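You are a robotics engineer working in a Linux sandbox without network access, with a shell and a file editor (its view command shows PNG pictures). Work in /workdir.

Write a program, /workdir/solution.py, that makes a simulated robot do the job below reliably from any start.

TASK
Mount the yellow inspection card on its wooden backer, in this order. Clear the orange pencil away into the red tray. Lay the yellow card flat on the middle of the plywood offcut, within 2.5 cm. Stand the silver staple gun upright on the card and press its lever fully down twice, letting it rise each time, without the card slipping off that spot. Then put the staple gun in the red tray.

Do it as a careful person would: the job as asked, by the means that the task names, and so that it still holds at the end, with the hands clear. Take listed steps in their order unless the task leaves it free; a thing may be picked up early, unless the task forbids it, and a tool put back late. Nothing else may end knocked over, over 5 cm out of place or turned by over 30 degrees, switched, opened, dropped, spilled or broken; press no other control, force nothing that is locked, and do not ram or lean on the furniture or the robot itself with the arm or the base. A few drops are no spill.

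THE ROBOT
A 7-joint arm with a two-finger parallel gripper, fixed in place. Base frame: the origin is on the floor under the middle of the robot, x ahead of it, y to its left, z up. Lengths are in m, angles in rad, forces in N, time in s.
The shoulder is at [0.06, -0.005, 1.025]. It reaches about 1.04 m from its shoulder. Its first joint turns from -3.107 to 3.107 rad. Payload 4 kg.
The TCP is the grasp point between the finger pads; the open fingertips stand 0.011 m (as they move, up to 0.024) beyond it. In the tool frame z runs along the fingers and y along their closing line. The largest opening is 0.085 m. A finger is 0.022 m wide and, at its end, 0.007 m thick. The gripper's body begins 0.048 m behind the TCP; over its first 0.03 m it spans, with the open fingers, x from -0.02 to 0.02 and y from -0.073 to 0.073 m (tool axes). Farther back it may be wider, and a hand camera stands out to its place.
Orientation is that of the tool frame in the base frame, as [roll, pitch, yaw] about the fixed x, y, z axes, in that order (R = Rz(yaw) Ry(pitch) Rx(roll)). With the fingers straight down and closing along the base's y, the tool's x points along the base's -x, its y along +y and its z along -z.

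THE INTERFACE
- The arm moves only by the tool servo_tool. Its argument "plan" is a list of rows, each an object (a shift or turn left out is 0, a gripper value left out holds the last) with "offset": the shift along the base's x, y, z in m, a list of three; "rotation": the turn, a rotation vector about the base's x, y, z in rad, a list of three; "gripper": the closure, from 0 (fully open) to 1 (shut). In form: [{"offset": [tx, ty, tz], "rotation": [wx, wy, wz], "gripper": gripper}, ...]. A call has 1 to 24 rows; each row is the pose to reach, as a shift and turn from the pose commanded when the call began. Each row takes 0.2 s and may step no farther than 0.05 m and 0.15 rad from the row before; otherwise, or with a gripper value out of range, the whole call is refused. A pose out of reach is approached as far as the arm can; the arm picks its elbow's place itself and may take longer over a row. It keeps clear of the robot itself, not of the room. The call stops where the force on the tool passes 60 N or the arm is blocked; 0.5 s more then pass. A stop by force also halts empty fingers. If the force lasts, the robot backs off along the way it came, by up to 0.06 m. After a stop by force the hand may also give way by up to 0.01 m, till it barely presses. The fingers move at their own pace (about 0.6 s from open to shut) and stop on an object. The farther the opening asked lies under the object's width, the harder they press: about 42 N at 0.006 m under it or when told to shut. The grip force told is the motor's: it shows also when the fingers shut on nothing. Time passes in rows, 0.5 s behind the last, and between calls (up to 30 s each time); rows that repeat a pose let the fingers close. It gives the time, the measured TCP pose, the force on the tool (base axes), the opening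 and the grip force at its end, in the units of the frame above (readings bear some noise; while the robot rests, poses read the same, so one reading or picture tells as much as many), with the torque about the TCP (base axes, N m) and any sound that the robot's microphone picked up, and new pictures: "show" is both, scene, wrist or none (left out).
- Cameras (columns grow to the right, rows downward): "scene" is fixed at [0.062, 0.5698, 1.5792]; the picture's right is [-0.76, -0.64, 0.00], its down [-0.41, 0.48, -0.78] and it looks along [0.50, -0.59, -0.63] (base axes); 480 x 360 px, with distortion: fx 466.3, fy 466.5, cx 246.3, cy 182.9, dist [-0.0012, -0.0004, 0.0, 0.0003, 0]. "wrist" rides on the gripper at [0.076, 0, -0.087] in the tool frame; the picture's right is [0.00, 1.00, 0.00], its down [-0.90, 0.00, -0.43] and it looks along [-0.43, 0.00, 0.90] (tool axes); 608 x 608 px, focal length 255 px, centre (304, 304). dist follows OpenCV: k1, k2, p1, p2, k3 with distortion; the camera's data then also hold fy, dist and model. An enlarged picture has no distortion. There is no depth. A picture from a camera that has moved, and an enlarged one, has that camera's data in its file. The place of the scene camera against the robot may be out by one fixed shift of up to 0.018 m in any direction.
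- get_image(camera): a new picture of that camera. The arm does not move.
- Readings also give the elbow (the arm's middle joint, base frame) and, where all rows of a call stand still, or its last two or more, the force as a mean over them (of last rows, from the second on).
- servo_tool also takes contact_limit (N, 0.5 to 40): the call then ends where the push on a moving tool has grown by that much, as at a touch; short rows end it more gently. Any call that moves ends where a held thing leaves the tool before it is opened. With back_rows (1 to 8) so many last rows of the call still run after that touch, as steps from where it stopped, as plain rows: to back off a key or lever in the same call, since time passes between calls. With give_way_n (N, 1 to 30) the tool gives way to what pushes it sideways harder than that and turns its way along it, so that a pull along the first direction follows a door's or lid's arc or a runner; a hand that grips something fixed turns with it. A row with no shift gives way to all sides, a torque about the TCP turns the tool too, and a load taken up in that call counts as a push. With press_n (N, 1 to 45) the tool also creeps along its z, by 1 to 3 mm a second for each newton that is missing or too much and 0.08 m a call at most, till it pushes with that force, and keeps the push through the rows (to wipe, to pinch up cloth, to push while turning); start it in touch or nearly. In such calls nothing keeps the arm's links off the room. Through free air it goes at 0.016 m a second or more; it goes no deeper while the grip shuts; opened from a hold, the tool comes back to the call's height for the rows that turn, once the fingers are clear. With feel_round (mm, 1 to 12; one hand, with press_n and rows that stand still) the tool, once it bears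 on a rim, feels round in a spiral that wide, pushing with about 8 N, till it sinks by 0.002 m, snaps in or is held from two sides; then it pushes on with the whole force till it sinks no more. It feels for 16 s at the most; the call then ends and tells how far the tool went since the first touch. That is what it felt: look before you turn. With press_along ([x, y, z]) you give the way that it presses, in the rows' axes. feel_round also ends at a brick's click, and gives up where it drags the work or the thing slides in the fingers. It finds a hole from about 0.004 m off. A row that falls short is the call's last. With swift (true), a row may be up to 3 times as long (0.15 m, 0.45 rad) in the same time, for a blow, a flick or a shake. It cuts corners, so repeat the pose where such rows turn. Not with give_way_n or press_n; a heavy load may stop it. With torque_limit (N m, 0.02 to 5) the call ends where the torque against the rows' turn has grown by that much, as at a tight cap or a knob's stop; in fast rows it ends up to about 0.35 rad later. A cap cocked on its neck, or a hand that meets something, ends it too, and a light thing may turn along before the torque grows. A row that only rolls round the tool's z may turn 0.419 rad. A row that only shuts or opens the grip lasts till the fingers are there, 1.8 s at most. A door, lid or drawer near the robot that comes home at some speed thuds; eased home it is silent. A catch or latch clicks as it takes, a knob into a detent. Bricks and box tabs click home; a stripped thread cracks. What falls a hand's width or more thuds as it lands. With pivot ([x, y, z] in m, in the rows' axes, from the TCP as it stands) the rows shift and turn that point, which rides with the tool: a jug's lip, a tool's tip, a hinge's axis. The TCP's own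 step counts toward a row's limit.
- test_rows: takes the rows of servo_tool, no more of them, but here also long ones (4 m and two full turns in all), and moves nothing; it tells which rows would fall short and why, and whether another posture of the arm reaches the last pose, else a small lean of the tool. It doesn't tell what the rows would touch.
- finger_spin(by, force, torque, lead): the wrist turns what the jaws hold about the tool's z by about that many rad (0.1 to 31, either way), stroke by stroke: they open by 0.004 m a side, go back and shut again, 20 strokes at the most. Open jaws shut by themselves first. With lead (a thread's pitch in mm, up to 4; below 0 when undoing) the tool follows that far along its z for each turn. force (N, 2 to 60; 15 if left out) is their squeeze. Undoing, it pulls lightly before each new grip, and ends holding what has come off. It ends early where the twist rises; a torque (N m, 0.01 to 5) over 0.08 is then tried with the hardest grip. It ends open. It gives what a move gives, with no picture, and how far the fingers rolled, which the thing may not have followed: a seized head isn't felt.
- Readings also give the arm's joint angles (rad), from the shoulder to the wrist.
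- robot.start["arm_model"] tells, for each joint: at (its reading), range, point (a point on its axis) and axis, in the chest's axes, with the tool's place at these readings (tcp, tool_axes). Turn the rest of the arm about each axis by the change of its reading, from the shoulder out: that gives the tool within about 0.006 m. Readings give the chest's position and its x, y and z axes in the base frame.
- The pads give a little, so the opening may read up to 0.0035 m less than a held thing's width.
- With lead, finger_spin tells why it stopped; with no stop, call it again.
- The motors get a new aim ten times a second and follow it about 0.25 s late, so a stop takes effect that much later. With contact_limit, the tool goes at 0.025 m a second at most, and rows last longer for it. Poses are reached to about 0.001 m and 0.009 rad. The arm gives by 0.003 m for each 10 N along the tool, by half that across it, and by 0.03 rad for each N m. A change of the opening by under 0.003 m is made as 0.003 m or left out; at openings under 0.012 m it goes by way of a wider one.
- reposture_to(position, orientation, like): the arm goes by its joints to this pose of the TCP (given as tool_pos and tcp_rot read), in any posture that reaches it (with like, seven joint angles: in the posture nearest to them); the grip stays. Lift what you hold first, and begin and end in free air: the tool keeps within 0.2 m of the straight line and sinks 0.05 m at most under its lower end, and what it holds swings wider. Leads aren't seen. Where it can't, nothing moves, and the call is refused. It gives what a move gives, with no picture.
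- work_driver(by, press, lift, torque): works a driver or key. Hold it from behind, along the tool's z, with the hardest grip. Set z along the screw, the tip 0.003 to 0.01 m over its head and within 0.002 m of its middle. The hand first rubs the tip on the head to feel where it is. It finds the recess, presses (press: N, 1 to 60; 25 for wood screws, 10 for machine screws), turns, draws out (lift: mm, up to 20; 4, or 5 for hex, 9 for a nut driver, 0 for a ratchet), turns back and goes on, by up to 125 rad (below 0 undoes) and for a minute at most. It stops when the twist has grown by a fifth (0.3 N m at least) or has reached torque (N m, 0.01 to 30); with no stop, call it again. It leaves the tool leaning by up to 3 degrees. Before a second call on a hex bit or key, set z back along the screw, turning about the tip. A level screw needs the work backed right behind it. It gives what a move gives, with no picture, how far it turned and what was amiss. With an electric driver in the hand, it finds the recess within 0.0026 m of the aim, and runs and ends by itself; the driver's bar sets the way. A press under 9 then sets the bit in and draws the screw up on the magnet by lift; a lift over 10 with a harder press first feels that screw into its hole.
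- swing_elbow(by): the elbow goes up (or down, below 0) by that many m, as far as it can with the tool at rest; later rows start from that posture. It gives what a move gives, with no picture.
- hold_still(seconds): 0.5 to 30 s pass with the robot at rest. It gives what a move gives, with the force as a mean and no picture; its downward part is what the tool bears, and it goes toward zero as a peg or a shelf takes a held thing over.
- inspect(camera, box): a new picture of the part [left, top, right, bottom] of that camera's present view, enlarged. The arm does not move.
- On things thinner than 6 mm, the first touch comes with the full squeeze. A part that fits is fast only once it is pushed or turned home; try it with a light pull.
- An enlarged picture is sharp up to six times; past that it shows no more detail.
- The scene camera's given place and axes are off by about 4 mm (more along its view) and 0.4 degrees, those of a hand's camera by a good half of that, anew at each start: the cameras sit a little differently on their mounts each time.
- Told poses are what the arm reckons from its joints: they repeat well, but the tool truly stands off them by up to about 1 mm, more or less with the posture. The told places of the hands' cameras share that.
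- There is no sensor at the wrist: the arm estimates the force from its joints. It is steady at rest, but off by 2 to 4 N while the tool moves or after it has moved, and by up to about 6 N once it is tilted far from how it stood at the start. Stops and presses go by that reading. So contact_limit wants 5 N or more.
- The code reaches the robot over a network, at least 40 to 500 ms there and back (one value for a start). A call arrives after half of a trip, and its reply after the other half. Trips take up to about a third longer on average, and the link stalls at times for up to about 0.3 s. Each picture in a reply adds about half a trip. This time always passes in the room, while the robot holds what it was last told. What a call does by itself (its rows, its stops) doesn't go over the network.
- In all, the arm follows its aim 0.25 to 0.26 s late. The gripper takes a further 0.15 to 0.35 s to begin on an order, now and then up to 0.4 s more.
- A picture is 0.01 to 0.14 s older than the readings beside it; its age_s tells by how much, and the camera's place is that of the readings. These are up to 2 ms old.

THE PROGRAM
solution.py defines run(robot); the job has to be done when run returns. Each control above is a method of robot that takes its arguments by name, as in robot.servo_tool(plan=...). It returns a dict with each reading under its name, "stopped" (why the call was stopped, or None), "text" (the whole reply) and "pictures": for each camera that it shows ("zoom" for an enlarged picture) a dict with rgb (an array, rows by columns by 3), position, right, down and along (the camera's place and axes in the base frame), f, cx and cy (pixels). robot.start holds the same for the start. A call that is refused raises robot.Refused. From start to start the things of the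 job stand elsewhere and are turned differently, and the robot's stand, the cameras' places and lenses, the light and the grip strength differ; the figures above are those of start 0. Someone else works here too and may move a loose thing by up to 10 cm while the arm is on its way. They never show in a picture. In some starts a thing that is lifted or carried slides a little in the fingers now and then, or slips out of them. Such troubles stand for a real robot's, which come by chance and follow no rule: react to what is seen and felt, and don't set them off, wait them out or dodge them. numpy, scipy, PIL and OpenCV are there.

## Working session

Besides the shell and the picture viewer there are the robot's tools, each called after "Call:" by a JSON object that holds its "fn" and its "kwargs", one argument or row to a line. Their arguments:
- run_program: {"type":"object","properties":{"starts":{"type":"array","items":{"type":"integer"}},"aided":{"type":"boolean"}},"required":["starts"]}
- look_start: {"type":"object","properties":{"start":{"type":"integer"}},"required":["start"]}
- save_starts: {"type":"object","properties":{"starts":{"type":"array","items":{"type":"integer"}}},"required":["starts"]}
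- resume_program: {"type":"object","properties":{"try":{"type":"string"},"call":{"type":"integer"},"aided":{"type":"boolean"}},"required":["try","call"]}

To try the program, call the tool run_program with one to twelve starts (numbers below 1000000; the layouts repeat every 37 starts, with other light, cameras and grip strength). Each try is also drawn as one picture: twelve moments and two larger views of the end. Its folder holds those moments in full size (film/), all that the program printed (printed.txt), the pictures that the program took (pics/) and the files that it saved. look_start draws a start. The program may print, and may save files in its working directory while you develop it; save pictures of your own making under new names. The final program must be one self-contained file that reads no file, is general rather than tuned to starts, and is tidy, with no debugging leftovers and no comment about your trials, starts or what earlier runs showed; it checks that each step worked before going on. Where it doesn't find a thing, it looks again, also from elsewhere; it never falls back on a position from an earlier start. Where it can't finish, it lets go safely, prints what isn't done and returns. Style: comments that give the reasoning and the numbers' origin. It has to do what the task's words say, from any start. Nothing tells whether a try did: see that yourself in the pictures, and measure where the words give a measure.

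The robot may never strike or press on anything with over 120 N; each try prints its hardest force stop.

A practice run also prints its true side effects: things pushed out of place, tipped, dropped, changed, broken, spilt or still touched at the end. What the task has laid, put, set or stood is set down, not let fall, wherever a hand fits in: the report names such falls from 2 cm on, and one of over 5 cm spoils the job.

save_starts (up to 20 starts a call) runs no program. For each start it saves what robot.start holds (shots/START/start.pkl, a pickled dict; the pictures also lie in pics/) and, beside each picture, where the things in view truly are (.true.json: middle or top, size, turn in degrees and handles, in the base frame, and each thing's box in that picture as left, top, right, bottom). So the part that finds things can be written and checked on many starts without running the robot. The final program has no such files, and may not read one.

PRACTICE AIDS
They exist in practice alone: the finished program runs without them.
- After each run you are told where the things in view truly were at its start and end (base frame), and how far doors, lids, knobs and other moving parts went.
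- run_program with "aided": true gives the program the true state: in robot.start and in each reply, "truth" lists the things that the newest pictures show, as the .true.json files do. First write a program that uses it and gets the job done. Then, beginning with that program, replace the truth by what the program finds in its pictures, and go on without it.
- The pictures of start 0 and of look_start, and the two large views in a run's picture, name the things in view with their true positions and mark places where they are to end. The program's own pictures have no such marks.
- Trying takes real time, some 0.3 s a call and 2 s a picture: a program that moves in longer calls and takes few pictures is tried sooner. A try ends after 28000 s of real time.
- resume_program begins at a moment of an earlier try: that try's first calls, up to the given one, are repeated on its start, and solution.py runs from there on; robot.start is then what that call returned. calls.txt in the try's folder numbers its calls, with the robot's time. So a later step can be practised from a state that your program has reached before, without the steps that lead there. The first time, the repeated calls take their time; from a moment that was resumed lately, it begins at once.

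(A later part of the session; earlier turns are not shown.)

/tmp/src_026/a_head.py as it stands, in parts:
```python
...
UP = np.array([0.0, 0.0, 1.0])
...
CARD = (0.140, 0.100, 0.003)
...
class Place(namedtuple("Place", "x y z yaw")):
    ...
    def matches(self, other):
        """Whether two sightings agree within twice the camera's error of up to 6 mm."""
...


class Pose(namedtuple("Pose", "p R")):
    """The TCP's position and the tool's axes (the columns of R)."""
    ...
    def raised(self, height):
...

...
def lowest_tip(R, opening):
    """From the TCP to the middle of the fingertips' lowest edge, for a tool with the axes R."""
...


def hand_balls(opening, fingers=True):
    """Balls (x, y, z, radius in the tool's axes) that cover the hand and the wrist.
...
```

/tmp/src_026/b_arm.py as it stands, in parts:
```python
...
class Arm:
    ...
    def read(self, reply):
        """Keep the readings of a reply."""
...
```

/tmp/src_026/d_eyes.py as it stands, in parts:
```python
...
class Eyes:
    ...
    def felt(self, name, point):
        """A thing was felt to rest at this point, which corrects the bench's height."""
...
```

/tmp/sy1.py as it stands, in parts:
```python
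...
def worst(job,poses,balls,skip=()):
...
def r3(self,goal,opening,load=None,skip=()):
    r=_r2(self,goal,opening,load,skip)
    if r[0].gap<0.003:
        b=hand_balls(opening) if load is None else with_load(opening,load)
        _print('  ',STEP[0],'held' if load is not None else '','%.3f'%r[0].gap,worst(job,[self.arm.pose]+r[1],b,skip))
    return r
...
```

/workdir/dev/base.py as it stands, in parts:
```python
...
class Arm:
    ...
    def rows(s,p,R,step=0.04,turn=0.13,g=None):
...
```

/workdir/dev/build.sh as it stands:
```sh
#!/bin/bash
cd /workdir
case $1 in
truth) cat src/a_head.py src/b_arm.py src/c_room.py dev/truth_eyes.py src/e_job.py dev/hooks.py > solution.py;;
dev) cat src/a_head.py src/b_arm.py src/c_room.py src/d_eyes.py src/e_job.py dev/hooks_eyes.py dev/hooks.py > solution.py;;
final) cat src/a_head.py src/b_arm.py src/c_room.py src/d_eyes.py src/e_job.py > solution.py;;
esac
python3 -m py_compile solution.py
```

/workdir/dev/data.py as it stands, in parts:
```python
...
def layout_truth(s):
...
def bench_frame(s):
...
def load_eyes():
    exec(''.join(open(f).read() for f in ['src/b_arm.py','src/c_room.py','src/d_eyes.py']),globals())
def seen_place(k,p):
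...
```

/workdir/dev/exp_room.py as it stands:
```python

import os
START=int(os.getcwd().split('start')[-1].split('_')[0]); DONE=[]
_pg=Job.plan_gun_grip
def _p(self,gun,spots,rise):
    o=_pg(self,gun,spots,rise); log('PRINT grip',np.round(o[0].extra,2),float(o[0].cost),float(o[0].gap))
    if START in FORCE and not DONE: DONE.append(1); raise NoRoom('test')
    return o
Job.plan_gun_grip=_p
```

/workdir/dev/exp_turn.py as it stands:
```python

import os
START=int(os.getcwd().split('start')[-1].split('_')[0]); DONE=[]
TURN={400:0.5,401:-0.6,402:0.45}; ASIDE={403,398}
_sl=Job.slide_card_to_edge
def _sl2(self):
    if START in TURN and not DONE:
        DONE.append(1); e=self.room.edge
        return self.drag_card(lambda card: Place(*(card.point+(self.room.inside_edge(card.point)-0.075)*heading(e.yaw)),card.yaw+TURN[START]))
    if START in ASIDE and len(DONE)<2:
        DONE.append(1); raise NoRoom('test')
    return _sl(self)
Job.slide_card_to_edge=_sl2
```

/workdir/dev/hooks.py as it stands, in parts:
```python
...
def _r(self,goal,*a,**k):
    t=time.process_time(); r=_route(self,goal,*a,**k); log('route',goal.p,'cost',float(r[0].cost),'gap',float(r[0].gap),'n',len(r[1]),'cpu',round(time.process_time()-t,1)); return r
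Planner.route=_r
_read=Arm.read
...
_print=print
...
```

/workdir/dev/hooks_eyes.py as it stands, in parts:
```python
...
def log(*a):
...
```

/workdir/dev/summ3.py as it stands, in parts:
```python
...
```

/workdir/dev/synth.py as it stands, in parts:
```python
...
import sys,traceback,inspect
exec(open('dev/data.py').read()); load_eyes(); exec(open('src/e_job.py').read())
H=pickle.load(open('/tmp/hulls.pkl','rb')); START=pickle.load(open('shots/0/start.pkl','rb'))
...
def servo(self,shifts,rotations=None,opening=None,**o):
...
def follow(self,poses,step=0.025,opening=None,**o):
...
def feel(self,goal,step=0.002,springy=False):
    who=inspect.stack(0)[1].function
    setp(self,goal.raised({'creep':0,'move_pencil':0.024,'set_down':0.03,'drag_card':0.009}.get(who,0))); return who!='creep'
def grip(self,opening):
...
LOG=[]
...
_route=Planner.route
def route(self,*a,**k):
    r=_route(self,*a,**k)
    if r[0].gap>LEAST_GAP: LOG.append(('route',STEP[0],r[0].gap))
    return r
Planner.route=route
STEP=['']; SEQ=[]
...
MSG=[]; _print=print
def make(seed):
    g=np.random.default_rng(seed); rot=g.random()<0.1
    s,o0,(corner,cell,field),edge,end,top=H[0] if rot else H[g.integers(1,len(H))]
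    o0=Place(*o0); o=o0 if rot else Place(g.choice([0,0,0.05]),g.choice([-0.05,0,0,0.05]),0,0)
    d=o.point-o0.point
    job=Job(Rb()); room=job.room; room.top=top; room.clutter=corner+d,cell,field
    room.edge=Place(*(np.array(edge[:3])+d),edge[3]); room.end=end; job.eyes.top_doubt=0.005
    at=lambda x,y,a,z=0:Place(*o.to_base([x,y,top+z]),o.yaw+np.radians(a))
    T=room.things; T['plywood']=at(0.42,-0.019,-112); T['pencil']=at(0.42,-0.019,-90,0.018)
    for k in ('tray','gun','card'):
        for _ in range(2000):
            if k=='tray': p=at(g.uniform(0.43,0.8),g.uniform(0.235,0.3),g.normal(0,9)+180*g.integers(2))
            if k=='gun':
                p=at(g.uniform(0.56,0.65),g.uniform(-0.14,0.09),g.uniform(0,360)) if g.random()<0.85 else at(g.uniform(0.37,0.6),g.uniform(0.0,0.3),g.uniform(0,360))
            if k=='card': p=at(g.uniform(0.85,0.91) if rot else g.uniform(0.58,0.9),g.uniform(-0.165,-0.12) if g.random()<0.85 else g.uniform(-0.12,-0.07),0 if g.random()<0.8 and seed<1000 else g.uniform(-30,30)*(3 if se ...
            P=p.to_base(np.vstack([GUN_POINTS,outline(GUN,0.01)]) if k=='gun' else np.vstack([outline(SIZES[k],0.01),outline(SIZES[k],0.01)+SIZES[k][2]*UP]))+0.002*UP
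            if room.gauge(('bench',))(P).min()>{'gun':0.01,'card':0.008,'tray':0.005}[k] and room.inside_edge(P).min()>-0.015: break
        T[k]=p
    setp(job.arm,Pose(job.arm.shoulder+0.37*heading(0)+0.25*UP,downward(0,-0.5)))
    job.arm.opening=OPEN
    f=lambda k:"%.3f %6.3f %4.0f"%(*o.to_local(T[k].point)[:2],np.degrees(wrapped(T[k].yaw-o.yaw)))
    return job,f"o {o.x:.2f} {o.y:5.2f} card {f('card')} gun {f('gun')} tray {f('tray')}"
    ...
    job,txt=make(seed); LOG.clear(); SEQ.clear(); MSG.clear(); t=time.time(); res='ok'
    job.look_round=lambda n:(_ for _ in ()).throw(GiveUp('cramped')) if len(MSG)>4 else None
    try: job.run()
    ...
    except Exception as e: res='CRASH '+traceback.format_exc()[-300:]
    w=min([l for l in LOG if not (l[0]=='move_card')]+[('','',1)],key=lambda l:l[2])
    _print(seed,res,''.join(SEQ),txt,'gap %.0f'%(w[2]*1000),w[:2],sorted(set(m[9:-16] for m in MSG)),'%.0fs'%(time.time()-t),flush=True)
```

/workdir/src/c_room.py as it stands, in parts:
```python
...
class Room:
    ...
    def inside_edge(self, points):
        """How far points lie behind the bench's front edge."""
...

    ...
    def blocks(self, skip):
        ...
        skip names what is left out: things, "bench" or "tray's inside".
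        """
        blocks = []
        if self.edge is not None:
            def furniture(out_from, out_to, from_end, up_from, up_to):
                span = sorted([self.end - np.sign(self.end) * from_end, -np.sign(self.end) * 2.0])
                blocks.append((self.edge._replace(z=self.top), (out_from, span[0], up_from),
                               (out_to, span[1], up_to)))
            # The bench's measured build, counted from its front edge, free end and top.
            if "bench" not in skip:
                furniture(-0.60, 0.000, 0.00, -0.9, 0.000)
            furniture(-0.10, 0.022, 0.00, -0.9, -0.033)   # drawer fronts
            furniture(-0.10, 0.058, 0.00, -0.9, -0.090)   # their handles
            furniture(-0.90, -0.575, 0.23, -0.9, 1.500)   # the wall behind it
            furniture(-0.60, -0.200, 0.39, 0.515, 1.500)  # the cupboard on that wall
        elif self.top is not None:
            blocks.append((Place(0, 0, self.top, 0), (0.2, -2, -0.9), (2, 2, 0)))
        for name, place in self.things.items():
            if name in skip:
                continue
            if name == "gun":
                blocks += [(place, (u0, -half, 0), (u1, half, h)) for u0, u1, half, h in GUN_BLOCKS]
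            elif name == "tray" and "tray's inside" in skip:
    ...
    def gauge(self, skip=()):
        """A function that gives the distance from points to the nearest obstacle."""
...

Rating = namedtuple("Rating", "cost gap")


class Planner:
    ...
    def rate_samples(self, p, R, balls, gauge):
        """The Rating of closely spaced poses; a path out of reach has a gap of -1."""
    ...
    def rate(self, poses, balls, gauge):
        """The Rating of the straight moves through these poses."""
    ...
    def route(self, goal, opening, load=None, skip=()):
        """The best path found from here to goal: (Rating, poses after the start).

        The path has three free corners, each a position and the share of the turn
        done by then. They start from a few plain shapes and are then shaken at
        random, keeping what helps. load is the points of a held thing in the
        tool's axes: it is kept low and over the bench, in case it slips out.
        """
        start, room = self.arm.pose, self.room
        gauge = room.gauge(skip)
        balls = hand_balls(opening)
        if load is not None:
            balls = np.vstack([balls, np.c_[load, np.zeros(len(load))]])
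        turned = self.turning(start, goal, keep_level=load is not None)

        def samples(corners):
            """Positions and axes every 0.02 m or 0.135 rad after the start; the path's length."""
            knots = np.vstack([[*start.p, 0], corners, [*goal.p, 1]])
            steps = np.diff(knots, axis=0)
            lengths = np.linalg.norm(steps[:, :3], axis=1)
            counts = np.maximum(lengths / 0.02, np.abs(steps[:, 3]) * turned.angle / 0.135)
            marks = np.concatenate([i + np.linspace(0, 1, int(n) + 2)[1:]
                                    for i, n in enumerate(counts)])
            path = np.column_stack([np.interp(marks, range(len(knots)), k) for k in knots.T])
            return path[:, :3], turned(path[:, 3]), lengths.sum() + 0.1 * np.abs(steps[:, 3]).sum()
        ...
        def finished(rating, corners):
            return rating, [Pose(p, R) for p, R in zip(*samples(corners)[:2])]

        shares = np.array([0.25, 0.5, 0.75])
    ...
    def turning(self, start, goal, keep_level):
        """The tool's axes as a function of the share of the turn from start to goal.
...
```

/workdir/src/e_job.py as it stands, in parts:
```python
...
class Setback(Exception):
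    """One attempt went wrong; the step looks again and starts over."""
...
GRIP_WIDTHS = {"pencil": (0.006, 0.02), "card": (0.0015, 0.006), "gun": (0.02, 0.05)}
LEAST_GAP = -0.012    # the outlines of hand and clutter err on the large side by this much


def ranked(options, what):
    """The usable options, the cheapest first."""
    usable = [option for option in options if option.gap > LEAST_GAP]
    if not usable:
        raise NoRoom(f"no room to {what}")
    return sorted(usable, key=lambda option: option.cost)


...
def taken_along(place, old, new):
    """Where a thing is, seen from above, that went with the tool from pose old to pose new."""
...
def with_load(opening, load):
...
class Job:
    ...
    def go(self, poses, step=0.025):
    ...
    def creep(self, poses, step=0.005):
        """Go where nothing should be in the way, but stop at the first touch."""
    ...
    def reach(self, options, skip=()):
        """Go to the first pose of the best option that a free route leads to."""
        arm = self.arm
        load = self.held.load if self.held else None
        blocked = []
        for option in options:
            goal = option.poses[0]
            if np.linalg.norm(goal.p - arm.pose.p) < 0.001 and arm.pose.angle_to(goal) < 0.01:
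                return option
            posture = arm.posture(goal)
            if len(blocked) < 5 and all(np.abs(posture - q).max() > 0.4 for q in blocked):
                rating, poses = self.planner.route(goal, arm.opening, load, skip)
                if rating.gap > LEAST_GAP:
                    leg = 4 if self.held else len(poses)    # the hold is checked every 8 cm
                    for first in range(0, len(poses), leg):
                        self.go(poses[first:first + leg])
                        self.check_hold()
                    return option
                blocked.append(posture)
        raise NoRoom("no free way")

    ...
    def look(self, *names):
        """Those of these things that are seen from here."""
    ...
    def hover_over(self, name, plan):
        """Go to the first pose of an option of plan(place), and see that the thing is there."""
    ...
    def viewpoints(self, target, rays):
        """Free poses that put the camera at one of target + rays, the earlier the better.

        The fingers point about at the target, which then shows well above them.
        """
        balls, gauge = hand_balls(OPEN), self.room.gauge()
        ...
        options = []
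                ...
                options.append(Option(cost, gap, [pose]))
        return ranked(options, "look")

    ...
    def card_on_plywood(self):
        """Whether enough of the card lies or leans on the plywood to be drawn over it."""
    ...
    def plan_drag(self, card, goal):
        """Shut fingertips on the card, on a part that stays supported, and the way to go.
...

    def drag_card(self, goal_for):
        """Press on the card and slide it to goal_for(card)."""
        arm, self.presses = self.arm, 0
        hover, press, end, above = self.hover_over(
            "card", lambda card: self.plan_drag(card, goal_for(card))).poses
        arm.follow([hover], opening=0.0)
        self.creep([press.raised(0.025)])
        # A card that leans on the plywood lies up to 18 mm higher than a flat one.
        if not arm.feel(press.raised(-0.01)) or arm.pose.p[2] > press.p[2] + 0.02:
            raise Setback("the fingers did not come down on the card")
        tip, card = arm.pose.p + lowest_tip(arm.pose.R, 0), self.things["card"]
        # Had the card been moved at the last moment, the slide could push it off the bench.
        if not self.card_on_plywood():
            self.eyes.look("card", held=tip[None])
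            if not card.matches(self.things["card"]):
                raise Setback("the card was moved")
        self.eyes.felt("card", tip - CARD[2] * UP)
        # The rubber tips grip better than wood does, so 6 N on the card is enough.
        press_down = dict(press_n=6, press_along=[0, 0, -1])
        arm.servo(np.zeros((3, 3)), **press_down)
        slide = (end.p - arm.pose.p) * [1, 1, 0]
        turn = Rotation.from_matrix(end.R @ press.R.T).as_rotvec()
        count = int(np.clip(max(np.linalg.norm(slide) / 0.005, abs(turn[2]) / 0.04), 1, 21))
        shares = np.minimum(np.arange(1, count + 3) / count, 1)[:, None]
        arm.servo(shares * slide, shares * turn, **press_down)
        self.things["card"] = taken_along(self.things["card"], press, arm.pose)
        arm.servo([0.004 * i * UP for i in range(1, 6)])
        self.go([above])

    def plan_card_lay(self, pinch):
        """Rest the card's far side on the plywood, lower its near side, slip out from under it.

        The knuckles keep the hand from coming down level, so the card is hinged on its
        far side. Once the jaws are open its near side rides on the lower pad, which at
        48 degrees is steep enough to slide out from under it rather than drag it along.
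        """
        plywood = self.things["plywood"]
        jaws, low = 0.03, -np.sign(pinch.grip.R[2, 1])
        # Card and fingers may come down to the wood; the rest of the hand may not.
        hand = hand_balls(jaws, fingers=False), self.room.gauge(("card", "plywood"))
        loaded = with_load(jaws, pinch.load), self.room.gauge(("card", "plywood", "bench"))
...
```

```bash
cd /workdir && python3 - <<'E'
def sub(f,a,b):
    s=open(f).read(); assert s.count(a)==1,(f,a,s.count(a)); open(f,'w').write(s.replace(a,b))
J='src/e_job.py'; C='src/c_room.py'
sub(C,'''            # The bench's measured build, counted from its front edge, free end and top.
''','''            # The bench's measured build, counted from its front edge, free end and top.
            # Wall and cupboard have 15 mm added, as the elbow strays from its planned place.
''')
sub(C,'''furniture(-0.90, -0.575, 0.23, -0.9, 1.500)''','''furniture(-0.90, -0.560, 0.215, -0.9, 1.50)''')
sub(C,'''furniture(-0.60, -0.200, 0.39, 0.515, 1.500)''','''furniture(-0.60, -0.185, 0.375, 0.50, 1.50) ''')
sub(C,'''        """The best path found from here to goal: (Rating, poses after the start).
''','''        """The poses of the best path found from here to goal; None if it is not free.
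''')
sub(C,'''        turned = self.turning(start, goal, keep_level=load is not None)
''','''        turned = self.turning(start, goal, keep_level=load is not None)
        # A free path keeps 3 mm off everything, unless one of its ends is tighter still.
        least = min(0.006, *(self.rate([end], balls, gauge).gap for end in (start, goal))) - 0.003
''')
sub(C,'''            return rating, [Pose(p, R) for p, R in zip(*samples(corners)[:2])]
''','''            poses = [Pose(p, R) for p, R in zip(*samples(corners)[:2])]
            return poses if rating.gap > max(least, LEAST_GAP) else None
''')
sub(C,'''Rating = namedtuple("Rating", "cost gap")
''','''Rating = namedtuple("Rating", "cost gap")
LEAST_GAP = -0.012    # the outlines of hand and clutter err on the large side by up to this much
''')
sub(J,'''LEAST_GAP = -0.012    # the outlines of hand and clutter err on the large side by this much
''','')
sub(J,'''def ranked(options, what):
    """The usable options, the cheapest first."""
    usable = [option for option in options if option.gap > LEAST_GAP]
''','''def ranked(options, what, least_gap=LEAST_GAP):
    """The usable options, the cheapest first."""
    usable = [option for option in options if option.gap > least_gap]
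''')
sub(J,'''        return ranked(options, "look")''','''        return ranked(options, "look", self.planner.COMFORT / 2)    # a look is not worth a risk''')
sub(J,'''                rating, poses = self.planner.route(goal, arm.opening, load, skip)
                if rating.gap > LEAST_GAP:
''','''                poses = self.planner.route(goal, arm.opening, load, skip)
                if poses:
''')
# dev tools follow the new signature
H='dev/hooks.py'
sub(H,'''    t=time.process_time(); r=_route(self,goal,*a,**k); log('route',goal.p,'cost',float(r[0].cost),'gap',float(r[0].gap),'n',len(r[1]),'cpu',round(time.process_time()-t,1)); return r
''','''    t=time.process_time(); r=_route(self,goal,*a,**k); opening,load,skip=a
    if r is None: log('blocked',goal.p); return r
    g=self.rate_samples(np.array([p.p for p in r]),np.array([p.R for p in r]),hand_balls(opening) if load is None else with_load(opening,load),self.room.gauge(skip))
    log('route',goal.p,'cost',float(g.cost),'gap',float(g.gap),'n',len(r),'cpu',round(time.process_time()-t,1)); return r
''')
S='dev/synth.py'
sub(S,'''    if r[0].gap>LEAST_GAP: LOG.append(('route',STEP[0],r[0].gap))
''','''    if r is None: MSG.append(' '*9+'blocked'+STEP[0]+' '*16)
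    else:
        goal,opening,load,skip=a
        LOG.append(('route',STEP[0],self.rate_samples(np.array([p.p for p in r]),np.array([p.R for p in r]),hand_balls(opening) if load is None else with_load(opening,load),self.room.gauge(skip)).gap))
''')
sub(S,'''    g=np.random.default_rng(seed); rot=g.random()<0.1
''','''    g=np.random.default_rng(seed); rot=g.random()<0.1; real=seed>=3700
    if real: rot=seed%37 in (1,21)
''')
sub(S,'''    d=o.point-o0.point
''','''    if real: o=bench_frame(seed)
    d=o.point-o0.point
''')
sub(S,'''        T[k]=p
''','''        T[k]=layout_truth(seed)[k]._replace(z=top) if real else p
''')
sub(S,'''if len(MSG)>4 else None''','''if sum('Setback' in m for m in MSG)>5 else None''')
sub(S,'''if not (l[0]=='move_card')]''','''if not (l[0]=='move_card') and l[:2] not in (('carry','P'),('hover_over','l'))]''')
E
grep -n "furniture(" src/c_room.py; awk 'length>100' src/*.py; export OMP_NUM_THREADS=1; (python3 dev/synth.py 'range(3700,3737,2)' > /tmp/s0.txt & python3 dev/synth.py 'range(3701,3737,2)' > /tmp/s1.txt; wait); cat /tmp/s0.txt /tmp/s1.txt | sort -n | awk '{$4=$5=$6=$7=$8=$9=$10=$11=$12=$13=$14=$15=$16=$17=$18=""; print}' | tr -s ' '
```

```text
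33:            def furniture(out_from, out_to, from_end, up_from, up_to):
40:                furniture(-0.60, 0.000, 0.00, -0.9, 0.000)
41:            furniture(-0.10, 0.022, 0.00, -0.9, -0.033)   # drawer fronts
42:            furniture(-0.10, 0.058, 0.00, -0.9, -0.090)   # their handles
43:            furniture(-0.90, -0.560, 0.215, -0.9, 1.50)   # the wall behind it
44:            furniture(-0.60, -0.185, 0.375, 0.50, 1.50)   # the cupboard on that wall
3700 ok PeCcGllT gap 4 ('hover_over', 'T') [] 28s
3701 ok PeCcGllT gap -0 ('route', 'T') [] 28s
3702 ok PeCcGllT gap 15 ('route', 'P') [] 25s
3703 ok PeCcGllT gap 15 ('route', 'G') [] 24s
3704 ok PeCcGllT gap 7 ('hover_over', 'T') [] 18s
3705 ok PeCcGllT gap -11 ('route', 'G') [] 29s
3706 ok PeCcGllT gap 12 ('hover_over', 'T') [] 19s
3707 ok PeCcGllT gap 17 ('route', 'T') [] 21s
3708 ok PeCcGllT gap 3 ('route', 'G') [] 24s
3709 ok PeCcGllT gap 16 ('route', 'P') [] 16s
3710 ok PeCcGllT gap 9 ('hover_over', 'T') [] 21s
3711 ok PeCcGllT gap 12 ('hover_over', 'T') [] 17s
3712 ok PeCcGllT gap 4 ('hover_over', 'T') [] 27s
3713 ok PeCcGllT gap 19 ('route', 'T') [] 27s
3714 ok PeCcGllT gap -4 ('hover_over', 'T') [] 27s
3715 ok PeCcGllT gap -3 ('hover_over', 'T') [] 18s
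3716 ok PeCcGllT gap 19 ('route', 'T') [] 19s
3717 ok PeCcGllT gap 19 ('route', 'T') [] 21s
3718 ok PeCcGllT gap 19 ('route', 'T') [] 24s
3719 ok PeCcGllT gap 19 ('route', 'P') [] 17s
3720 ok PeCcGllT gap 19 ('route', 'T') [] 18s
3721 ok PeCcGllT gap 17 ('route', 'T') [] 19s
3722 ok PeCcGllT gap 14 ('hover_over', 'T') [] 21s
3723 ok PeCcGllT gap -1 ('hover_over', 'T') [] 15s
3724 ok PeCcGllT gap 19 ('route', 'T') [] 15s
3725 ok PeCcGllT gap 9 ('hover_over', 'T') [] 20s
3726 ok PeCcGllT gap 14 ('route', 'P') [] 16s
3727 ok PeCcGllT gap 19 ('route', 'T') [] 16s
3728 ok PeCcGllT gap 19 ('route', 'T') [] 12s
3729 ok PeCcGllT gap -3 ('route', 'P') ['blockedP'] 19s
3730 ok PeCcGllT gap 10 ('hover_over', 'T') [] 19s
3731 ok PeCcGllT gap 17 ('hover_over', 'G') [] 18s
3732 ok PeCcGllT gap 15 ('route', 'P') [] 18s
3733 ok PeCcGllT gap 10 ('route', 'G') [] 18s
3734 ok PeCcGllT gap 18 ('route', 'P') [] 14s
3735 ok PeCcGllT gap 11 ('hover_over', 'T') [] 15s
3736 ok PeCcGllT gap 10 ('route', 'P') [] 19s
```

```bash
cd /workdir && python3 - <<'E'
s=open('/tmp/sy1.py').read()
a=s.index("    if r[0].gap<0.003:"); b=s.index("    return r\nPlanner.route=r3")
s=s[:a]+'''    if r is not None:
        b=hand_balls(opening) if load is None else with_load(opening,load)
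        w=worst(self.job if hasattr(self,'job') else job,r,b,skip)
        if int(w.split()[1])<6: _print('  ',STEP[0],'held' if load is not None else '',w)
'''+s[b:]
open('/tmp/sy1.py','w').write(s)
E
export OMP_NUM_THREADS=1; (python3 /tmp/sy1.py '[3705,3701,3708,3729]' > /tmp/a0.txt & python3 /tmp/sy1.py '[3714,3715,3723,3700]' > /tmp/a1.txt; wait); cat /tmp/a0.txt /tmp/a1.txt
```

```text
3705 o 0.00  0.00 card 0.651 -0.150    0 gun 0.640  0.065   83 tray 0.479  0.289    7
   G  gap -11 at 16/17 ball 21 [-0.007  0.063 -0.063  0.011] vs clutter pt [0.7   0.035 1.132]
3701 o 0.50  0.50 card 0.908 -0.164    0 gun 0.604 -0.137   57 tray 0.571  0.297 -174
   T held gap -0 at 28/29 ball 58 [-0.069  0.025  0.108  0.   ] vs furniture pt [ 0.863 -0.136  0.979]
3708 o 0.00  0.00 card 0.643 -0.164    0 gun 0.633  0.037   92 tray 0.466  0.281   -7
   G  gap 3 at 11/12 ball 22 [-0.007  0.062 -0.04   0.011] vs clutter pt [0.696 0.025 1.11 ]
3729 o 0.00  0.00 card 0.820 -0.162    0 gun 0.603 -0.073  -95 tray 0.712  0.278   -3
   P held gap -3 at 34/35 ball 9 [-0.007 -0.051 -0.073  0.012] vs furniture pt [0.702 0.352 1.081]
3714 o 0.00  0.05 card 0.619 -0.152    0 gun 0.585  0.010   74 tray 0.721  0.293 -174
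   T held gap 1 at 26/27 ball 20 [-0.007  0.053 -0.077  0.012] vs furniture pt [0.652 0.399 1.116]
3715 o 0.00  0.00 card 0.658 -0.152    0 gun 0.603 -0.002   63 tray 0.612  0.284  175
   T held gap 1 at 28/29 ball 5 [ 0.     0.    -0.309  0.047] vs furniture pt [0.629 0.289 1.357]
3723 o 0.05 -0.05 card 0.760 -0.146    0 gun 0.571  0.012  103 tray 0.659  0.291  179
3700 o 0.05  0.00 card 0.631 -0.124    0 gun 0.591  0.060 -118 tray 0.606  0.279   -3
```

```bash
cd /workdir && dev/build.sh dev && sed 's/^TURN=.*/TURN={}; ASIDE={398,379}; FORCE={412,421}/' dev/exp_turn.py >> solution.py && cat dev/exp_room.py >> solution.py
```

```text
(no output)
```

Call:
{"fn": "run_program", "kwargs": {
  "starts": [398,379,412,421],
  "aided": true
}}

```text
start 398: the program ran to its end; ended at 569 s after 257 calls; force stops 0; side effects: none; picture: runs/028_start398/film.png
truly, at the start (base frame, m): carpenter pencil middle [0.42, -0.031, 0.902], turned -90.0 degrees; punch list tray top [0.513, 0.258, 0.884], turned -165.0 degrees; inspection placard middle [0.818, -0.138, 0.881], turned 0.0 degrees; plywood offcut middle [0.42, -0.019, 0.889], turned -112.0 degrees; staple gun middle [0.579, -0.124, 0.93], turned -94.0 degrees; staple gun lever middle [0.58, -0.114, 1.003], turned to -0.0 degrees (shut 0.0, open 17.0); punch list tray middle [0.513, 0.258, 0.91], turned -165.0 degrees; impact driver chuck middle [0.759, 0.134, 1.088], turned to -0.0 degrees (shut 0.0, open 360.0); impact driver direction switch middle [0.744, 0.049, 1.126], turned to 0.0 degrees (shut 0.0, open 50.0); impact driver trigger middle [0.756, 0.116, 1.029], slid to -0.0 (shut 0.0, open 0.008); impact driver middle [0.748, 0.07, 1.028], turned 80.0 degrees; pipe wrench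 middle [0.495, 0.619, 1.095], turned -32.0 degrees
truly, at the end (base frame, m): carpenter pencil middle [0.518, 0.289, 0.888], turned 16.0 degrees; punch list tray top [0.513, 0.258, 0.884], turned -165.0 degrees; inspection placard middle [0.423, -0.018, 0.899], turned 53.0 degrees; plywood offcut middle [0.422, -0.019, 0.889], turned -113.0 degrees; staple gun middle [0.522, 0.229, 0.934], turned 15.0 degrees; staple gun lever middle [0.512, 0.227, 1.007], turned to -0.0 degrees (shut 0.0, open 17.0); punch list tray middle [0.513, 0.258, 0.91], turned -165.0 degrees; impact driver direction switch middle [0.744, 0.049, 1.126], turned to 0.0 degrees (shut 0.0, open 50.0); impact driver middle [0.748, 0.07, 1.028], turned 80.0 degrees; impact driver chuck middle [0.759, 0.134, 1.088], turned to -0.0 degrees (shut 0.0, open 360.0); battery pack middle [0.75, 0.083, 0.909], turned 80.0 degrees
truly, parts that move: staple gun lever turns from 0 (shut) to 17 (open) degrees: -0 at the start, -0 to 17 on the way, -0 at the end; impact driver chuck turns from 0 (shut) to 360 (open) degrees: -0 at the start, -0 to -0 on the way, -0 at the end; impact driver direction switch turns from 0 (shut) to 50 (open) degrees: 0 at the start, 0 to 0 on the way, 0 at the end; impact driver trigger slides from 0 (shut) to 8 (open) mm: -0 at the start, -0 to -0 on the way, -0 at the end; cordless drill chuck turns from 0 (shut) to 360 (open) degrees: 0 at the start, 0 to 0 on the way, 0 at the end; cordless drill direction switch turns from 0 (shut) to 50 (open) degrees: -0 at the start, -0 to -0 on the way, -0 at the end; battery pack release button turns from 0 (shut) to 14 (open) degrees: -0 at the start, -0 to -0 on the way, -0 at the end; end cabinet top drawer slides from 0 (shut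) to 400 (open) mm: 0 at the start, 0 to 0 on the way, 0 at the end
Setback: test. Looking again.
Setback: test. Looking again.
Done.

start 379: the program ran to its end; ended at 624 s after 286 calls; force stops 0; side effects: none; picture: runs/028_start379/film.png
truly, at the start (base frame, m): carpenter pencil middle [0.42, 0.019, 0.902], turned -90.0 degrees; punch list tray top [0.59, 0.3, 0.884], turned 0.0 degrees; inspection placard middle [0.891, -0.112, 0.881], turned 0.0 degrees; plywood offcut middle [0.42, 0.031, 0.889], turned -112.0 degrees; staple gun middle [0.599, 0.117, 0.93], turned -44.0 degrees; staple gun lever middle [0.592, 0.124, 1.003], turned to -0.0 degrees (shut 0.0, open 17.0)
truly, at the end (base frame, m): carpenter pencil middle [0.602, 0.33, 0.888], turned 0.0 degrees; punch list tray top [0.59, 0.3, 0.884], turned 0.0 degrees; inspection placard middle [0.421, 0.029, 0.899], turned 60.0 degrees; plywood offcut middle [0.422, 0.031, 0.889], turned -112.0 degrees; staple gun middle [0.59, 0.279, 0.934], turned 0.0 degrees; staple gun lever middle [0.58, 0.279, 1.007], turned to -0.0 degrees (shut 0.0, open 17.0); impact driver direction switch middle [0.744, 0.099, 1.126], turned to 0.0 degrees (shut 0.0, open 50.0); punch list tray middle [0.59, 0.3, 0.91], turned 0.0 degrees; impact driver middle [0.748, 0.12, 1.028], turned 80.0 degrees; battery pack middle [0.75, 0.133, 0.909], turned 80.0 degrees
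truly, parts that move: staple gun lever turns from 0 (shut) to 17 (open) degrees: -0 at the start, -0 to 17 on the way, -0 at the end; impact driver direction switch turns from 0 (shut) to 50 (open) degrees: 0 at the start, 0 to 0 on the way, 0 at the end; impact driver chuck turns from 0 (shut) to 360 (open) degrees: -0 at the start, -0 to -0 on the way, -0 at the end; impact driver trigger slides from 0 (shut) to 8 (open) mm: -0 at the start, -0 to -0 on the way, -0 at the end; cordless drill chuck turns from 0 (shut) to 360 (open) degrees: 0 at the start, 0 to 0 on the way, 0 at the end; cordless drill direction switch turns from 0 (shut) to 50 (open) degrees: -0 at the start, -0 to -0 on the way, -0 at the end; cordless drill trigger slides from 0 (shut) to 8 (open) mm: -0 at the start, -0 to -0 on the way, -0 at the end; battery pack release button turns from 0 (shut) to 14 (open) degrees: -0 at the start, -0 to -0 on the way, -0 at the end
Setback: test. Looking again.
Setback: test. Looking again.
Setback: the fingers did not come down on the card. Looking again.
Done.

start 412: the program ran to its end; ended at 465 s after 211 calls; force stops 0; side effects: none; picture: runs/028_start412/film.png
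truly, at the start (base frame, m): carpenter pencil middle [0.42, -0.031, 0.902], turned -90.0 degrees; punch list tray top [0.479, 0.289, 0.884], turned 7.0 degrees; inspection placard middle [0.651, -0.15, 0.881], turned 0.0 degrees; plywood offcut middle [0.42, -0.019, 0.889], turned -112.0 degrees; staple gun middle [0.64, 0.065, 0.93], turned 83.0 degrees; staple gun lever middle [0.639, 0.055, 1.003], turned to -0.0 degrees (shut 0.0, open 17.0); punch list tray middle [0.479, 0.289, 0.91], turned 7.0 degrees; pipe wrench middle [0.495, 0.619, 1.095], turned -32.0 degrees; impact driver chuck middle [0.759, 0.134, 1.088], turned to -0.0 degrees (shut 0.0, open 360.0); impact driver direction switch middle [0.744, 0.049, 1.126], turned to 0.0 degrees (shut 0.0, open 50.0); impact driver trigger middle [0.756, 0.116, 1.029], slid to -0.0 (shut 0.0, open 0.008); impact driver middle [0.748, 0.07, 1.028], turned 80.0 degrees
truly, at the end (base frame, m): carpenter pencil middle [0.487, 0.32, 0.888], turned 7.0 degrees; punch list tray top [0.479, 0.289, 0.884], turned 7.0 degrees; inspection placard middle [0.428, -0.02, 0.899], turned 55.0 degrees; plywood offcut middle [0.422, -0.019, 0.889], turned -112.0 degrees; staple gun middle [0.483, 0.257, 0.934], turned -173.0 degrees; staple gun lever middle [0.493, 0.259, 1.007], turned to -0.0 degrees (shut 0.0, open 17.0); impact driver direction switch middle [0.744, 0.049, 1.126], turned to 0.0 degrees (shut 0.0, open 50.0); impact driver middle [0.748, 0.07, 1.028], turned 80.0 degrees; punch list tray middle [0.479, 0.289, 0.91], turned 7.0 degrees; impact driver trigger middle [0.756, 0.116, 1.029], slid to -0.0 (shut 0.0, open 0.008); impact driver chuck middle [0.759, 0.134, 1.088], turned to -0.0 degrees (shut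 0.0, open 360.0); battery pack middle [0.75, 0.083, 0.909], turned 80.0 degrees
truly, parts that move: staple gun lever turns from 0 (shut) to 17 (open) degrees: -0 at the start, -0 to 17 on the way, -0 at the end; impact driver chuck turns from 0 (shut) to 360 (open) degrees: -0 at the start, -0 to -0 on the way, -0 at the end; impact driver direction switch turns from 0 (shut) to 50 (open) degrees: 0 at the start, 0 to 0 on the way, 0 at the end; impact driver trigger slides from 0 (shut) to 8 (open) mm: -0 at the start, -0 to -0 on the way, -0 at the end; cordless drill chuck turns from 0 (shut) to 360 (open) degrees: 0 at the start, 0 to 0 on the way, 0 at the end; cordless drill direction switch turns from 0 (shut) to 50 (open) degrees: -0 at the start, -0 to -0 on the way, -0 at the end; cordless drill trigger slides from 0 (shut) to 8 (open) mm: -0 at the start, -0 to -0 on the way, -0 at the end; battery pack release button turns from 0 (shut) to 14 (open) degrees: -0 at the start, -0 to -0 on the way, -0 at the end
Setback: test. Looking again.
Done.

start 421: the program ran to its end; ended at 480 s after 237 calls; force stops 0; side effects: none; picture: runs/028_start421/film.png
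truly, at the start (base frame, m): carpenter pencil middle [0.42, 0.019, 0.902], turned -90.0 degrees; punch list tray top [0.721, 0.343, 0.884], turned -174.0 degrees; inspection placard middle [0.619, -0.102, 0.881], turned 0.0 degrees; plywood offcut middle [0.42, 0.031, 0.889], turned -112.0 degrees; staple gun middle [0.585, 0.06, 0.93], turned 74.0 degrees; staple gun lever middle [0.582, 0.05, 1.003], turned to -0.0 degrees (shut 0.0, open 17.0); impact driver direction switch middle [0.744, 0.099, 1.126], turned to 0.0 degrees (shut 0.0, open 50.0); impact driver middle [0.748, 0.12, 1.028], turned 80.0 degrees; impact driver chuck middle [0.759, 0.184, 1.088], turned to -0.0 degrees (shut 0.0, open 360.0); impact driver trigger middle [0.756, 0.166, 1.029], slid to -0.0 (shut 0.0, open 0.008)
truly, at the end (base frame, m): carpenter pencil middle [0.737, 0.318, 0.888], turned 6.0 degrees; inspection placard middle [0.422, 0.032, 0.899], turned 53.0 degrees; plywood offcut middle [0.423, 0.032, 0.889], turned -112.0 degrees; staple gun middle [0.703, 0.354, 0.934], turned -173.0 degrees; staple gun lever middle [0.713, 0.355, 1.007], turned to -0.0 degrees (shut 0.0, open 17.0); impact driver direction switch middle [0.744, 0.099, 1.126], turned to 0.0 degrees (shut 0.0, open 50.0); impact driver middle [0.748, 0.12, 1.028], turned 80.0 degrees; impact driver trigger middle [0.756, 0.166, 1.029], slid to -0.0 (shut 0.0, open 0.008); impact driver chuck middle [0.759, 0.184, 1.088], turned to -0.0 degrees (shut 0.0, open 360.0); battery pack middle [0.75, 0.133, 0.909], turned 80.0 degrees; cordless drill chuck middle [0.822, 0.121, 1.088], turned to 0.0 degrees (shut 0.0, open 360.0); cordless drill middle [0.852, 0.038, 1.028], turned 110.0 degrees; cordless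 drill direction switch middle [0.86, 0.017, 1.126], turned to -0.0 degrees (shut 0.0, open 50.0); battery pack release button middle [0.76, 0.192, 0.921], turned to -0.0 degrees (shut 0.0, open 14.0); end cabinet top drawer middle [0.64, 0.025, 0.714], slid to 0.0 (shut 0.0, open 0.4)
truly, parts that move: staple gun lever turns from 0 (shut) to 17 (open) degrees: -0 at the start, -0 to 17 on the way, -0 at the end; impact driver direction switch turns from 0 (shut) to 50 (open) degrees: 0 at the start, 0 to 0 on the way, 0 at the end; impact driver chuck turns from 0 (shut) to 360 (open) degrees: -0 at the start, -0 to -0 on the way, -0 at the end; impact driver trigger slides from 0 (shut) to 8 (open) mm: -0 at the start, -0 to -0 on the way, -0 at the end; cordless drill direction switch turns from 0 (shut) to 50 (open) degrees: -0 at the start, -0 to -0 on the way, -0 at the end; cordless drill chuck turns from 0 (shut) to 360 (open) degrees: 0 at the start, 0 to 0 on the way, 0 at the end; battery pack release button turns from 0 (shut) to 14 (open) degrees: -0 at the start, -0 to -0 on the way, -0 at the end; cordless drill trigger slides from 0 (shut) to 8 (open) mm: -0 at the start, -0 to -0 on the way, -0 at the end
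Setback: test. Looking again.
Done.
```

```bash
cd /workdir && python3 dev/summ3.py 028 | cut -c1-200; grep -n -B10 -A14 "did not come down" runs/028_start379/log.txt | cut -c1-190
```

```text
runs/028_start379 PAeeCcGllT min gap 0.0148
    12 t 123.6 locate | PRINT Setback: test. Looking again.
    15 t 143.0 locate | PRINT Setback: test. Looking again.
    18 t 164.9 locate | PRINT grip [0.   3.14] 0.8735 0.0197
    19 t 174.7 stand_gun_aside/move_gun/hover_over | PRINT grip [0.   3.14] 0.6817 0.0238
    23 t 242.9 slide_card_to_edge/drag_card/hover_over | PRINT Setback: the fingers did not come down on the card. Looking again.
    33 t 425.8 locate | PRINT grip [0.25 3.14] 0.1262 0.0408
    34 t 430.3 stand_gun_on_card/move_gun/hover_over | PRINT grip [0.25 3.14] 0.1168 0.0389
    42 t 552.5 locate | PRINT grip [0. 0.] 0.6812 0.0236
    43 t 559.3 put_gun_away/move_gun/hover_over | PRINT grip [0. 0.] 0.612 0.0236
runs/028_start398 PAeCcGllT min gap 0.0169
    12 t 122.7 locate | PRINT Setback: test. Looking again.
    15 t 144.8 locate | PRINT Setback: test. Looking again.
    19 t 170.6 locate | PRINT grip [0.25 3.14] 0.4106 0.0436
    20 t 177.8 stand_gun_aside/move_gun/hover_over | PRINT grip [0.25 3.14] 0.3644 0.0436
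    32 t 377.3 locate | PRINT grip [0.25 3.14] 0.1321 0.0415
    33 t 383.5 stand_gun_on_card/move_gun/hover_over | PRINT grip [0.25 3.14] 0.092 0.0426
    41 t 497.6 locate | PRINT grip [0.1 0. ] 0.8079 0.0231
    42 t 503.5 put_gun_away/move_gun/hover_over | PRINT grip [0.1 0. ] 0.7948 0.0231
runs/028_start412 PeCGGllT min gap 0.0082
    19 t 238.2 locate | PRINT grip [0.55 0.  ] 2.7617 0.0032
    19 t 238.2 locate | PRINT Setback: test. Looking again.
    25 t 273.1 locate | PRINT grip [0.4 0. ] 2.2952 0.0029
    26 t 280.4 stand_gun_on_card/move_gun/hover_over | PRINT grip [0.4 0. ] 2.6895 0.0008
    34 t 397.8 locate | PRINT grip [0.25 0.  ] 0.6333 0.0224
    35 t 403.6 put_gun_away/move_gun/hover_over | PRINT grip [0.25 0.  ] 0.6289 0.0224
runs/028_start421 PeCcGGllT min gap -0.0007
    17 t 167.1 locate | t 182.8 [ 0.5852 -0.2008  0.9846] F [ 3.7 -2.2  2.9] w 0.0848  ['out of reach, approached as far as the arm can: row 1']
    21 t 258.8 locate | PRINT grip [0.25 3.14] 0.1951 0.0197
    21 t 258.8 locate | PRINT Setback: test. Looking again.
    27 t 289.8 locate | PRINT grip [0.1  3.14] 0.1412 0.0288
    28 t 294.8 stand_gun_on_card/move_gun/hover_over | PRINT grip [0.1  3.14] 0.0818 0.029
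    36 t 409.6 locate | PRINT grip [0.55 0.  ] 9.6346 -0.0056
    37 t 414.9 put_gun_away/move_gun/hover_over | PRINT grip [0.55 0.  ] 9.5825 -0.0056
    38 t 446.1 put_gun_away/move_gun/carry | tray MISS [0.72   0.3413 0.8806] 6 share 0.89 n 43 doubt 30.0 err [ 1.1 -0.7  0.6] -0.0 tilt 0
82-route [ 0.7706 -0.0969  1.0575] cost 0.0 gap 0.0401 n 28 cpu 0.0
83-snap 22 t 233.5 locate ('card',) w 0.0853
84-   card ok [ 0.8943 -0.1135  0.8806] 0 share 0.68 n 76 doubt 1.1 moved 0 err [ 3.3 -1.5  0.6] 0.1 tilt 0 edge 37
85-STEP slide_card_to_edge t 233.5
86-route [ 0.8576 -0.0977  0.9979] cost 0.0027 gap 0.0241 n 14 cpu 0.1
87-elbow off 0.0683 -> 0.0373 tcp moved 0.0003 dt 1.8 [-0.    0.86  0.39  0.78 -0.4   1.03 -1.15]
88-snap 23 t 242.9 slide_card_to_edge/drag_card/hover_over ('card',) w 0.0853
89-   card ok [ 0.8927 -0.1164  0.8806] 0 share 0.95 n 107 doubt 0.7 moved 3 err [ 1.7 -4.4  0.6] 0.0 tilt 0 edge 39
90-route [ 0.856  -0.1006  0.9979] cost 0.0035 gap 0.024 n 4 cpu 0.1
91-t 259.7 [ 0.8562 -0.1005  0.9055] F [ 1.3 -2.4  5.4] w 0.0 stopped in row 7: the force on the tool changed by as much as was aske []
92:PRINT Setback: the fingers did not come down on the card. Looking again.
93-reposture True [ 0.04  0.83  0.42  0.96 -0.44  0.87 -1.34] -> [-0.13  0.8   0.    0.94 -0.    0.84 -1.57]
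94-route [ 0.7691 -0.0991  1.0575] cost 0.0 gap 0.0422 n 12 cpu 0.0
95-snap 24 t 275.6 locate ('card',) w 0.0853
96-   card ok [ 0.8761 -0.1114  0.8806] 0 share 0.84 n 95 doubt 1.0 moved 17 !! err [ 3.1 -1.4  0.6] 0.1 tilt 0 edge 39
97-STEP slide_card_to_edge t 275.6
98-route [ 0.8394 -0.0956  0.9979] cost 0.0 gap 0.0344 n 14 cpu 0.1
99-snap 25 t 285.0 slide_card_to_edge/drag_card/hover_over ('card',) w 0.0853
100-   card ok [ 0.8743 -0.1145  0.8806] 0 share 0.95 n 107 doubt 0.7 moved 4 err [ 1.3 -4.5  0.6] 0.0 tilt 0 edge 41
101-route [ 0.8376 -0.0986  0.9979] cost 0.0 gap 0.0346 n 4 cpu 0.0
102-t 302.2 [ 0.8376 -0.0985  0.9054] F [0.5 0.  1.3] w 0.0 stopped in row 6: the force on the tool changed by as much as was aske []
103-t 303.9 [ 0.8371 -0.0984  0.9054] F [ 1.2 -0.7  2.7] w 0.0 stopped in row 4: the force on the tool changed by as much as was aske []
104-snap 26 t 303.9 _w/slide_card_to_edge/drag_card ('card',) w 0.0
105-   card ok [ 0.8738 -0.1141  0.8806] 0 share 0.83 n 52 doubt 0.7 moved 1 err [ 0.8 -4.1  0.6] 0.0 tilt 0 edge 42
106-felt card z 0.8781 top 0.8791
```

```bash
cd /workdir && grep -n "def drag_card" src/e_job.py && python3 - <<'E'
def sub(f,a,b):
    s=open(f).read(); assert s.count(a)==1,(f,a,s.count(a)); open(f,'w').write(s.replace(a,b))
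J='src/e_job.py'
s=open(J).read()
a=s.index("    def drag_card(self, goal_for):"); b=s.index("    def plan_card_lay(self, pinch):")
s=s[:a]+'''    def drag_card(self, goal_for):
        """Slide the card to goal_for(card). The fingers leave it straight up, come what may."""
        arm, self.presses = self.arm, 0
        hover, press, end, above = self.hover_over(
            "card", lambda card: self.plan_drag(card, goal_for(card))).poses
        arm.follow([hover], opening=0.0)
        self.creep([press.raised(0.025)])
        try:
            self.touch_card(press)
            self.slide(press, end)
        finally:
            arm.servo([0.004 * i * UP for i in range(1, 6)])
        self.go([above])

    def touch_card(self, press):
        """Bring the fingertips down on the card, which is expected at the pose press."""
        arm, card = self.arm, self.things["card"]
        # A card that leans on the plywood lies up to 18 mm higher than a flat one.
        if not arm.feel(press.raised(-0.015)) or arm.pose.p[2] > press.p[2] + 0.02:
            raise Setback("the fingers did not come down on the card")
        tip = arm.pose.p + lowest_tip(arm.pose.R, 0)
        # Had the card been moved at the last moment, the slide could push it off the bench.
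        if not self.card_on_plywood():
            self.eyes.look("card", held=tip[None])
            if not card.matches(self.things["card"]):
                raise Setback("the card was moved")
        self.eyes.felt("card", tip - CARD[2] * UP)

    def slide(self, press, end):
        """Press on the card and take it along, 5 mm or 0.04 rad a row, then rest for two rows."""
        arm = self.arm
        # The rubber tips grip better than wood does, so 6 N on the card is enough.
        press_down = dict(press_n=6, press_along=[0, 0, -1])
        arm.servo(np.zeros((3, 3)), **press_down)
        shift = (end.p - arm.pose.p) * [1, 1, 0]
        turn = Rotation.from_matrix(end.R @ press.R.T).as_rotvec()
        count = int(np.clip(max(np.linalg.norm(shift) / 0.005, abs(turn[2]) / 0.04), 1, 21))
        shares = np.minimum(np.arange(1, count + 3) / count, 1)[:, None]
        arm.servo(shares * shift, shares * turn, **press_down)
        self.things["card"] = taken_along(self.things["card"], press, arm.pose)

'''+s[b:]
open(J,'w').write(s)
sub('dev/synth.py',"'drag_card':0.009","'touch_card':0.014")
sub('dev/synth.py',"p=at(g.uniform(0.43,0.8),g.uniform(0.235,0.3),","p=at(g.uniform(0.66 if seed>=2000 else 0.43,0.8),g.uniform(0.235,0.3),")
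sub('dev/synth.py',"and seed<1000 else g.uniform(-30,30)*(3 if seed>=1000 else 1))","and not 1000<=seed<2000 else g.uniform(-30,30)*(3 if 1000<=seed<2000 else 1))")
sub('dev/synth.py',"room.inside_edge(P).min()>-0.015: break","room.inside_edge(P).min()>-0.015: break")
sub('dev/synth.py',"{'gun':0.01,'card':0.008,'tray':0.005}[k]","{'gun':0.01,'card':0.008,'tray':-0.012}[k] and (k!='tray' or ndimage.map_coordinates(field,((P-corner-d)/cell).T,order=1,cval=1).min()>0.004)")
E
awk 'length>100' src/*.py; export OMP_NUM_THREADS=1; (timeout 560 python3 dev/synth.py 'range(2000,2060,2)' > /tmp/s0.txt & timeout 560 python3 dev/synth.py 'range(2001,2060,2)' > /tmp/s1.txt; wait); cat /tmp/s0.txt /tmp/s1.txt | wc -l;  cat /tmp/s0.txt /tmp/s1.txt | sort -n | awk '$2!="ok" || $0!~/\[\]/ || $20<-3' | cut -c1-200
```

```text
493:    def drag_card(self, goal_for):
50
2000 ok PeCcGllT o 0.00 -0.05 card 0.876 -0.145    0 gun 0.601 -0.071  178 tray 0.729  0.252  173 gap 5 ('hover_over', 'T') ['blockedP'] 24s
2007 ok PeCcGllT o 0.00  0.00 card 0.670 -0.148    0 gun 0.569  0.015   81 tray 0.752  0.254   -9 gap 14 ('route', 'P') ['blockedP'] 32s
2016 ok PeCcGllT o 0.00  0.00 card 0.716 -0.144    0 gun 0.574 -0.059   65 tray 0.708  0.265    5 gap 8 ('route', 'P') ['blockedP'] 31s
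2017 ok PeCcGllT o 0.00  0.00 card 0.838 -0.139   -5 gun 0.610 -0.092 -160 tray 0.712  0.264    1 gap 9 ('route', 'P') ['blockedP'] 26s
2031 ok PeCcGllT o 0.00  0.05 card 0.878 -0.144    4 gun 0.622 -0.099   -2 tray 0.751  0.268  177 gap 11 ('hover_over', 'T') ['blockedC'] 20s
2033 ok PeCcGllT o 0.50  0.50 card 0.906 -0.145    0 gun 0.643 -0.100  -38 tray 0.661  0.246    6 gap 17 ('route', 'T') ['blockedC'] 21s
2034 ok PeCcGllT o 0.50  0.50 card 0.905 -0.158    0 gun 0.592 -0.081  117 tray 0.718  0.272 -180 gap 16 ('route', 'T') ['blockedC'] 26s
2042 ok PeCcGllT o 0.00  0.00 card 0.589 -0.150    0 gun 0.604  0.020   49 tray 0.717  0.268   -2 gap 7 ('route', 'P') ['blockedP'] 24s
2045 ok PeCcGllT o 0.00  0.00 card 0.626 -0.163    0 gun 0.588 -0.017  120 tray 0.726  0.251  171 gap 18 ('hover_over', 'T') ['blockedP'] 25s
2046 ok PeCcGllT o 0.00  0.00 card 0.720 -0.096    0 gun 0.568 -0.037  -57 tray 0.771  0.243   -5 gap 15 ('route', 'T') ['blockedC'] 19s
```

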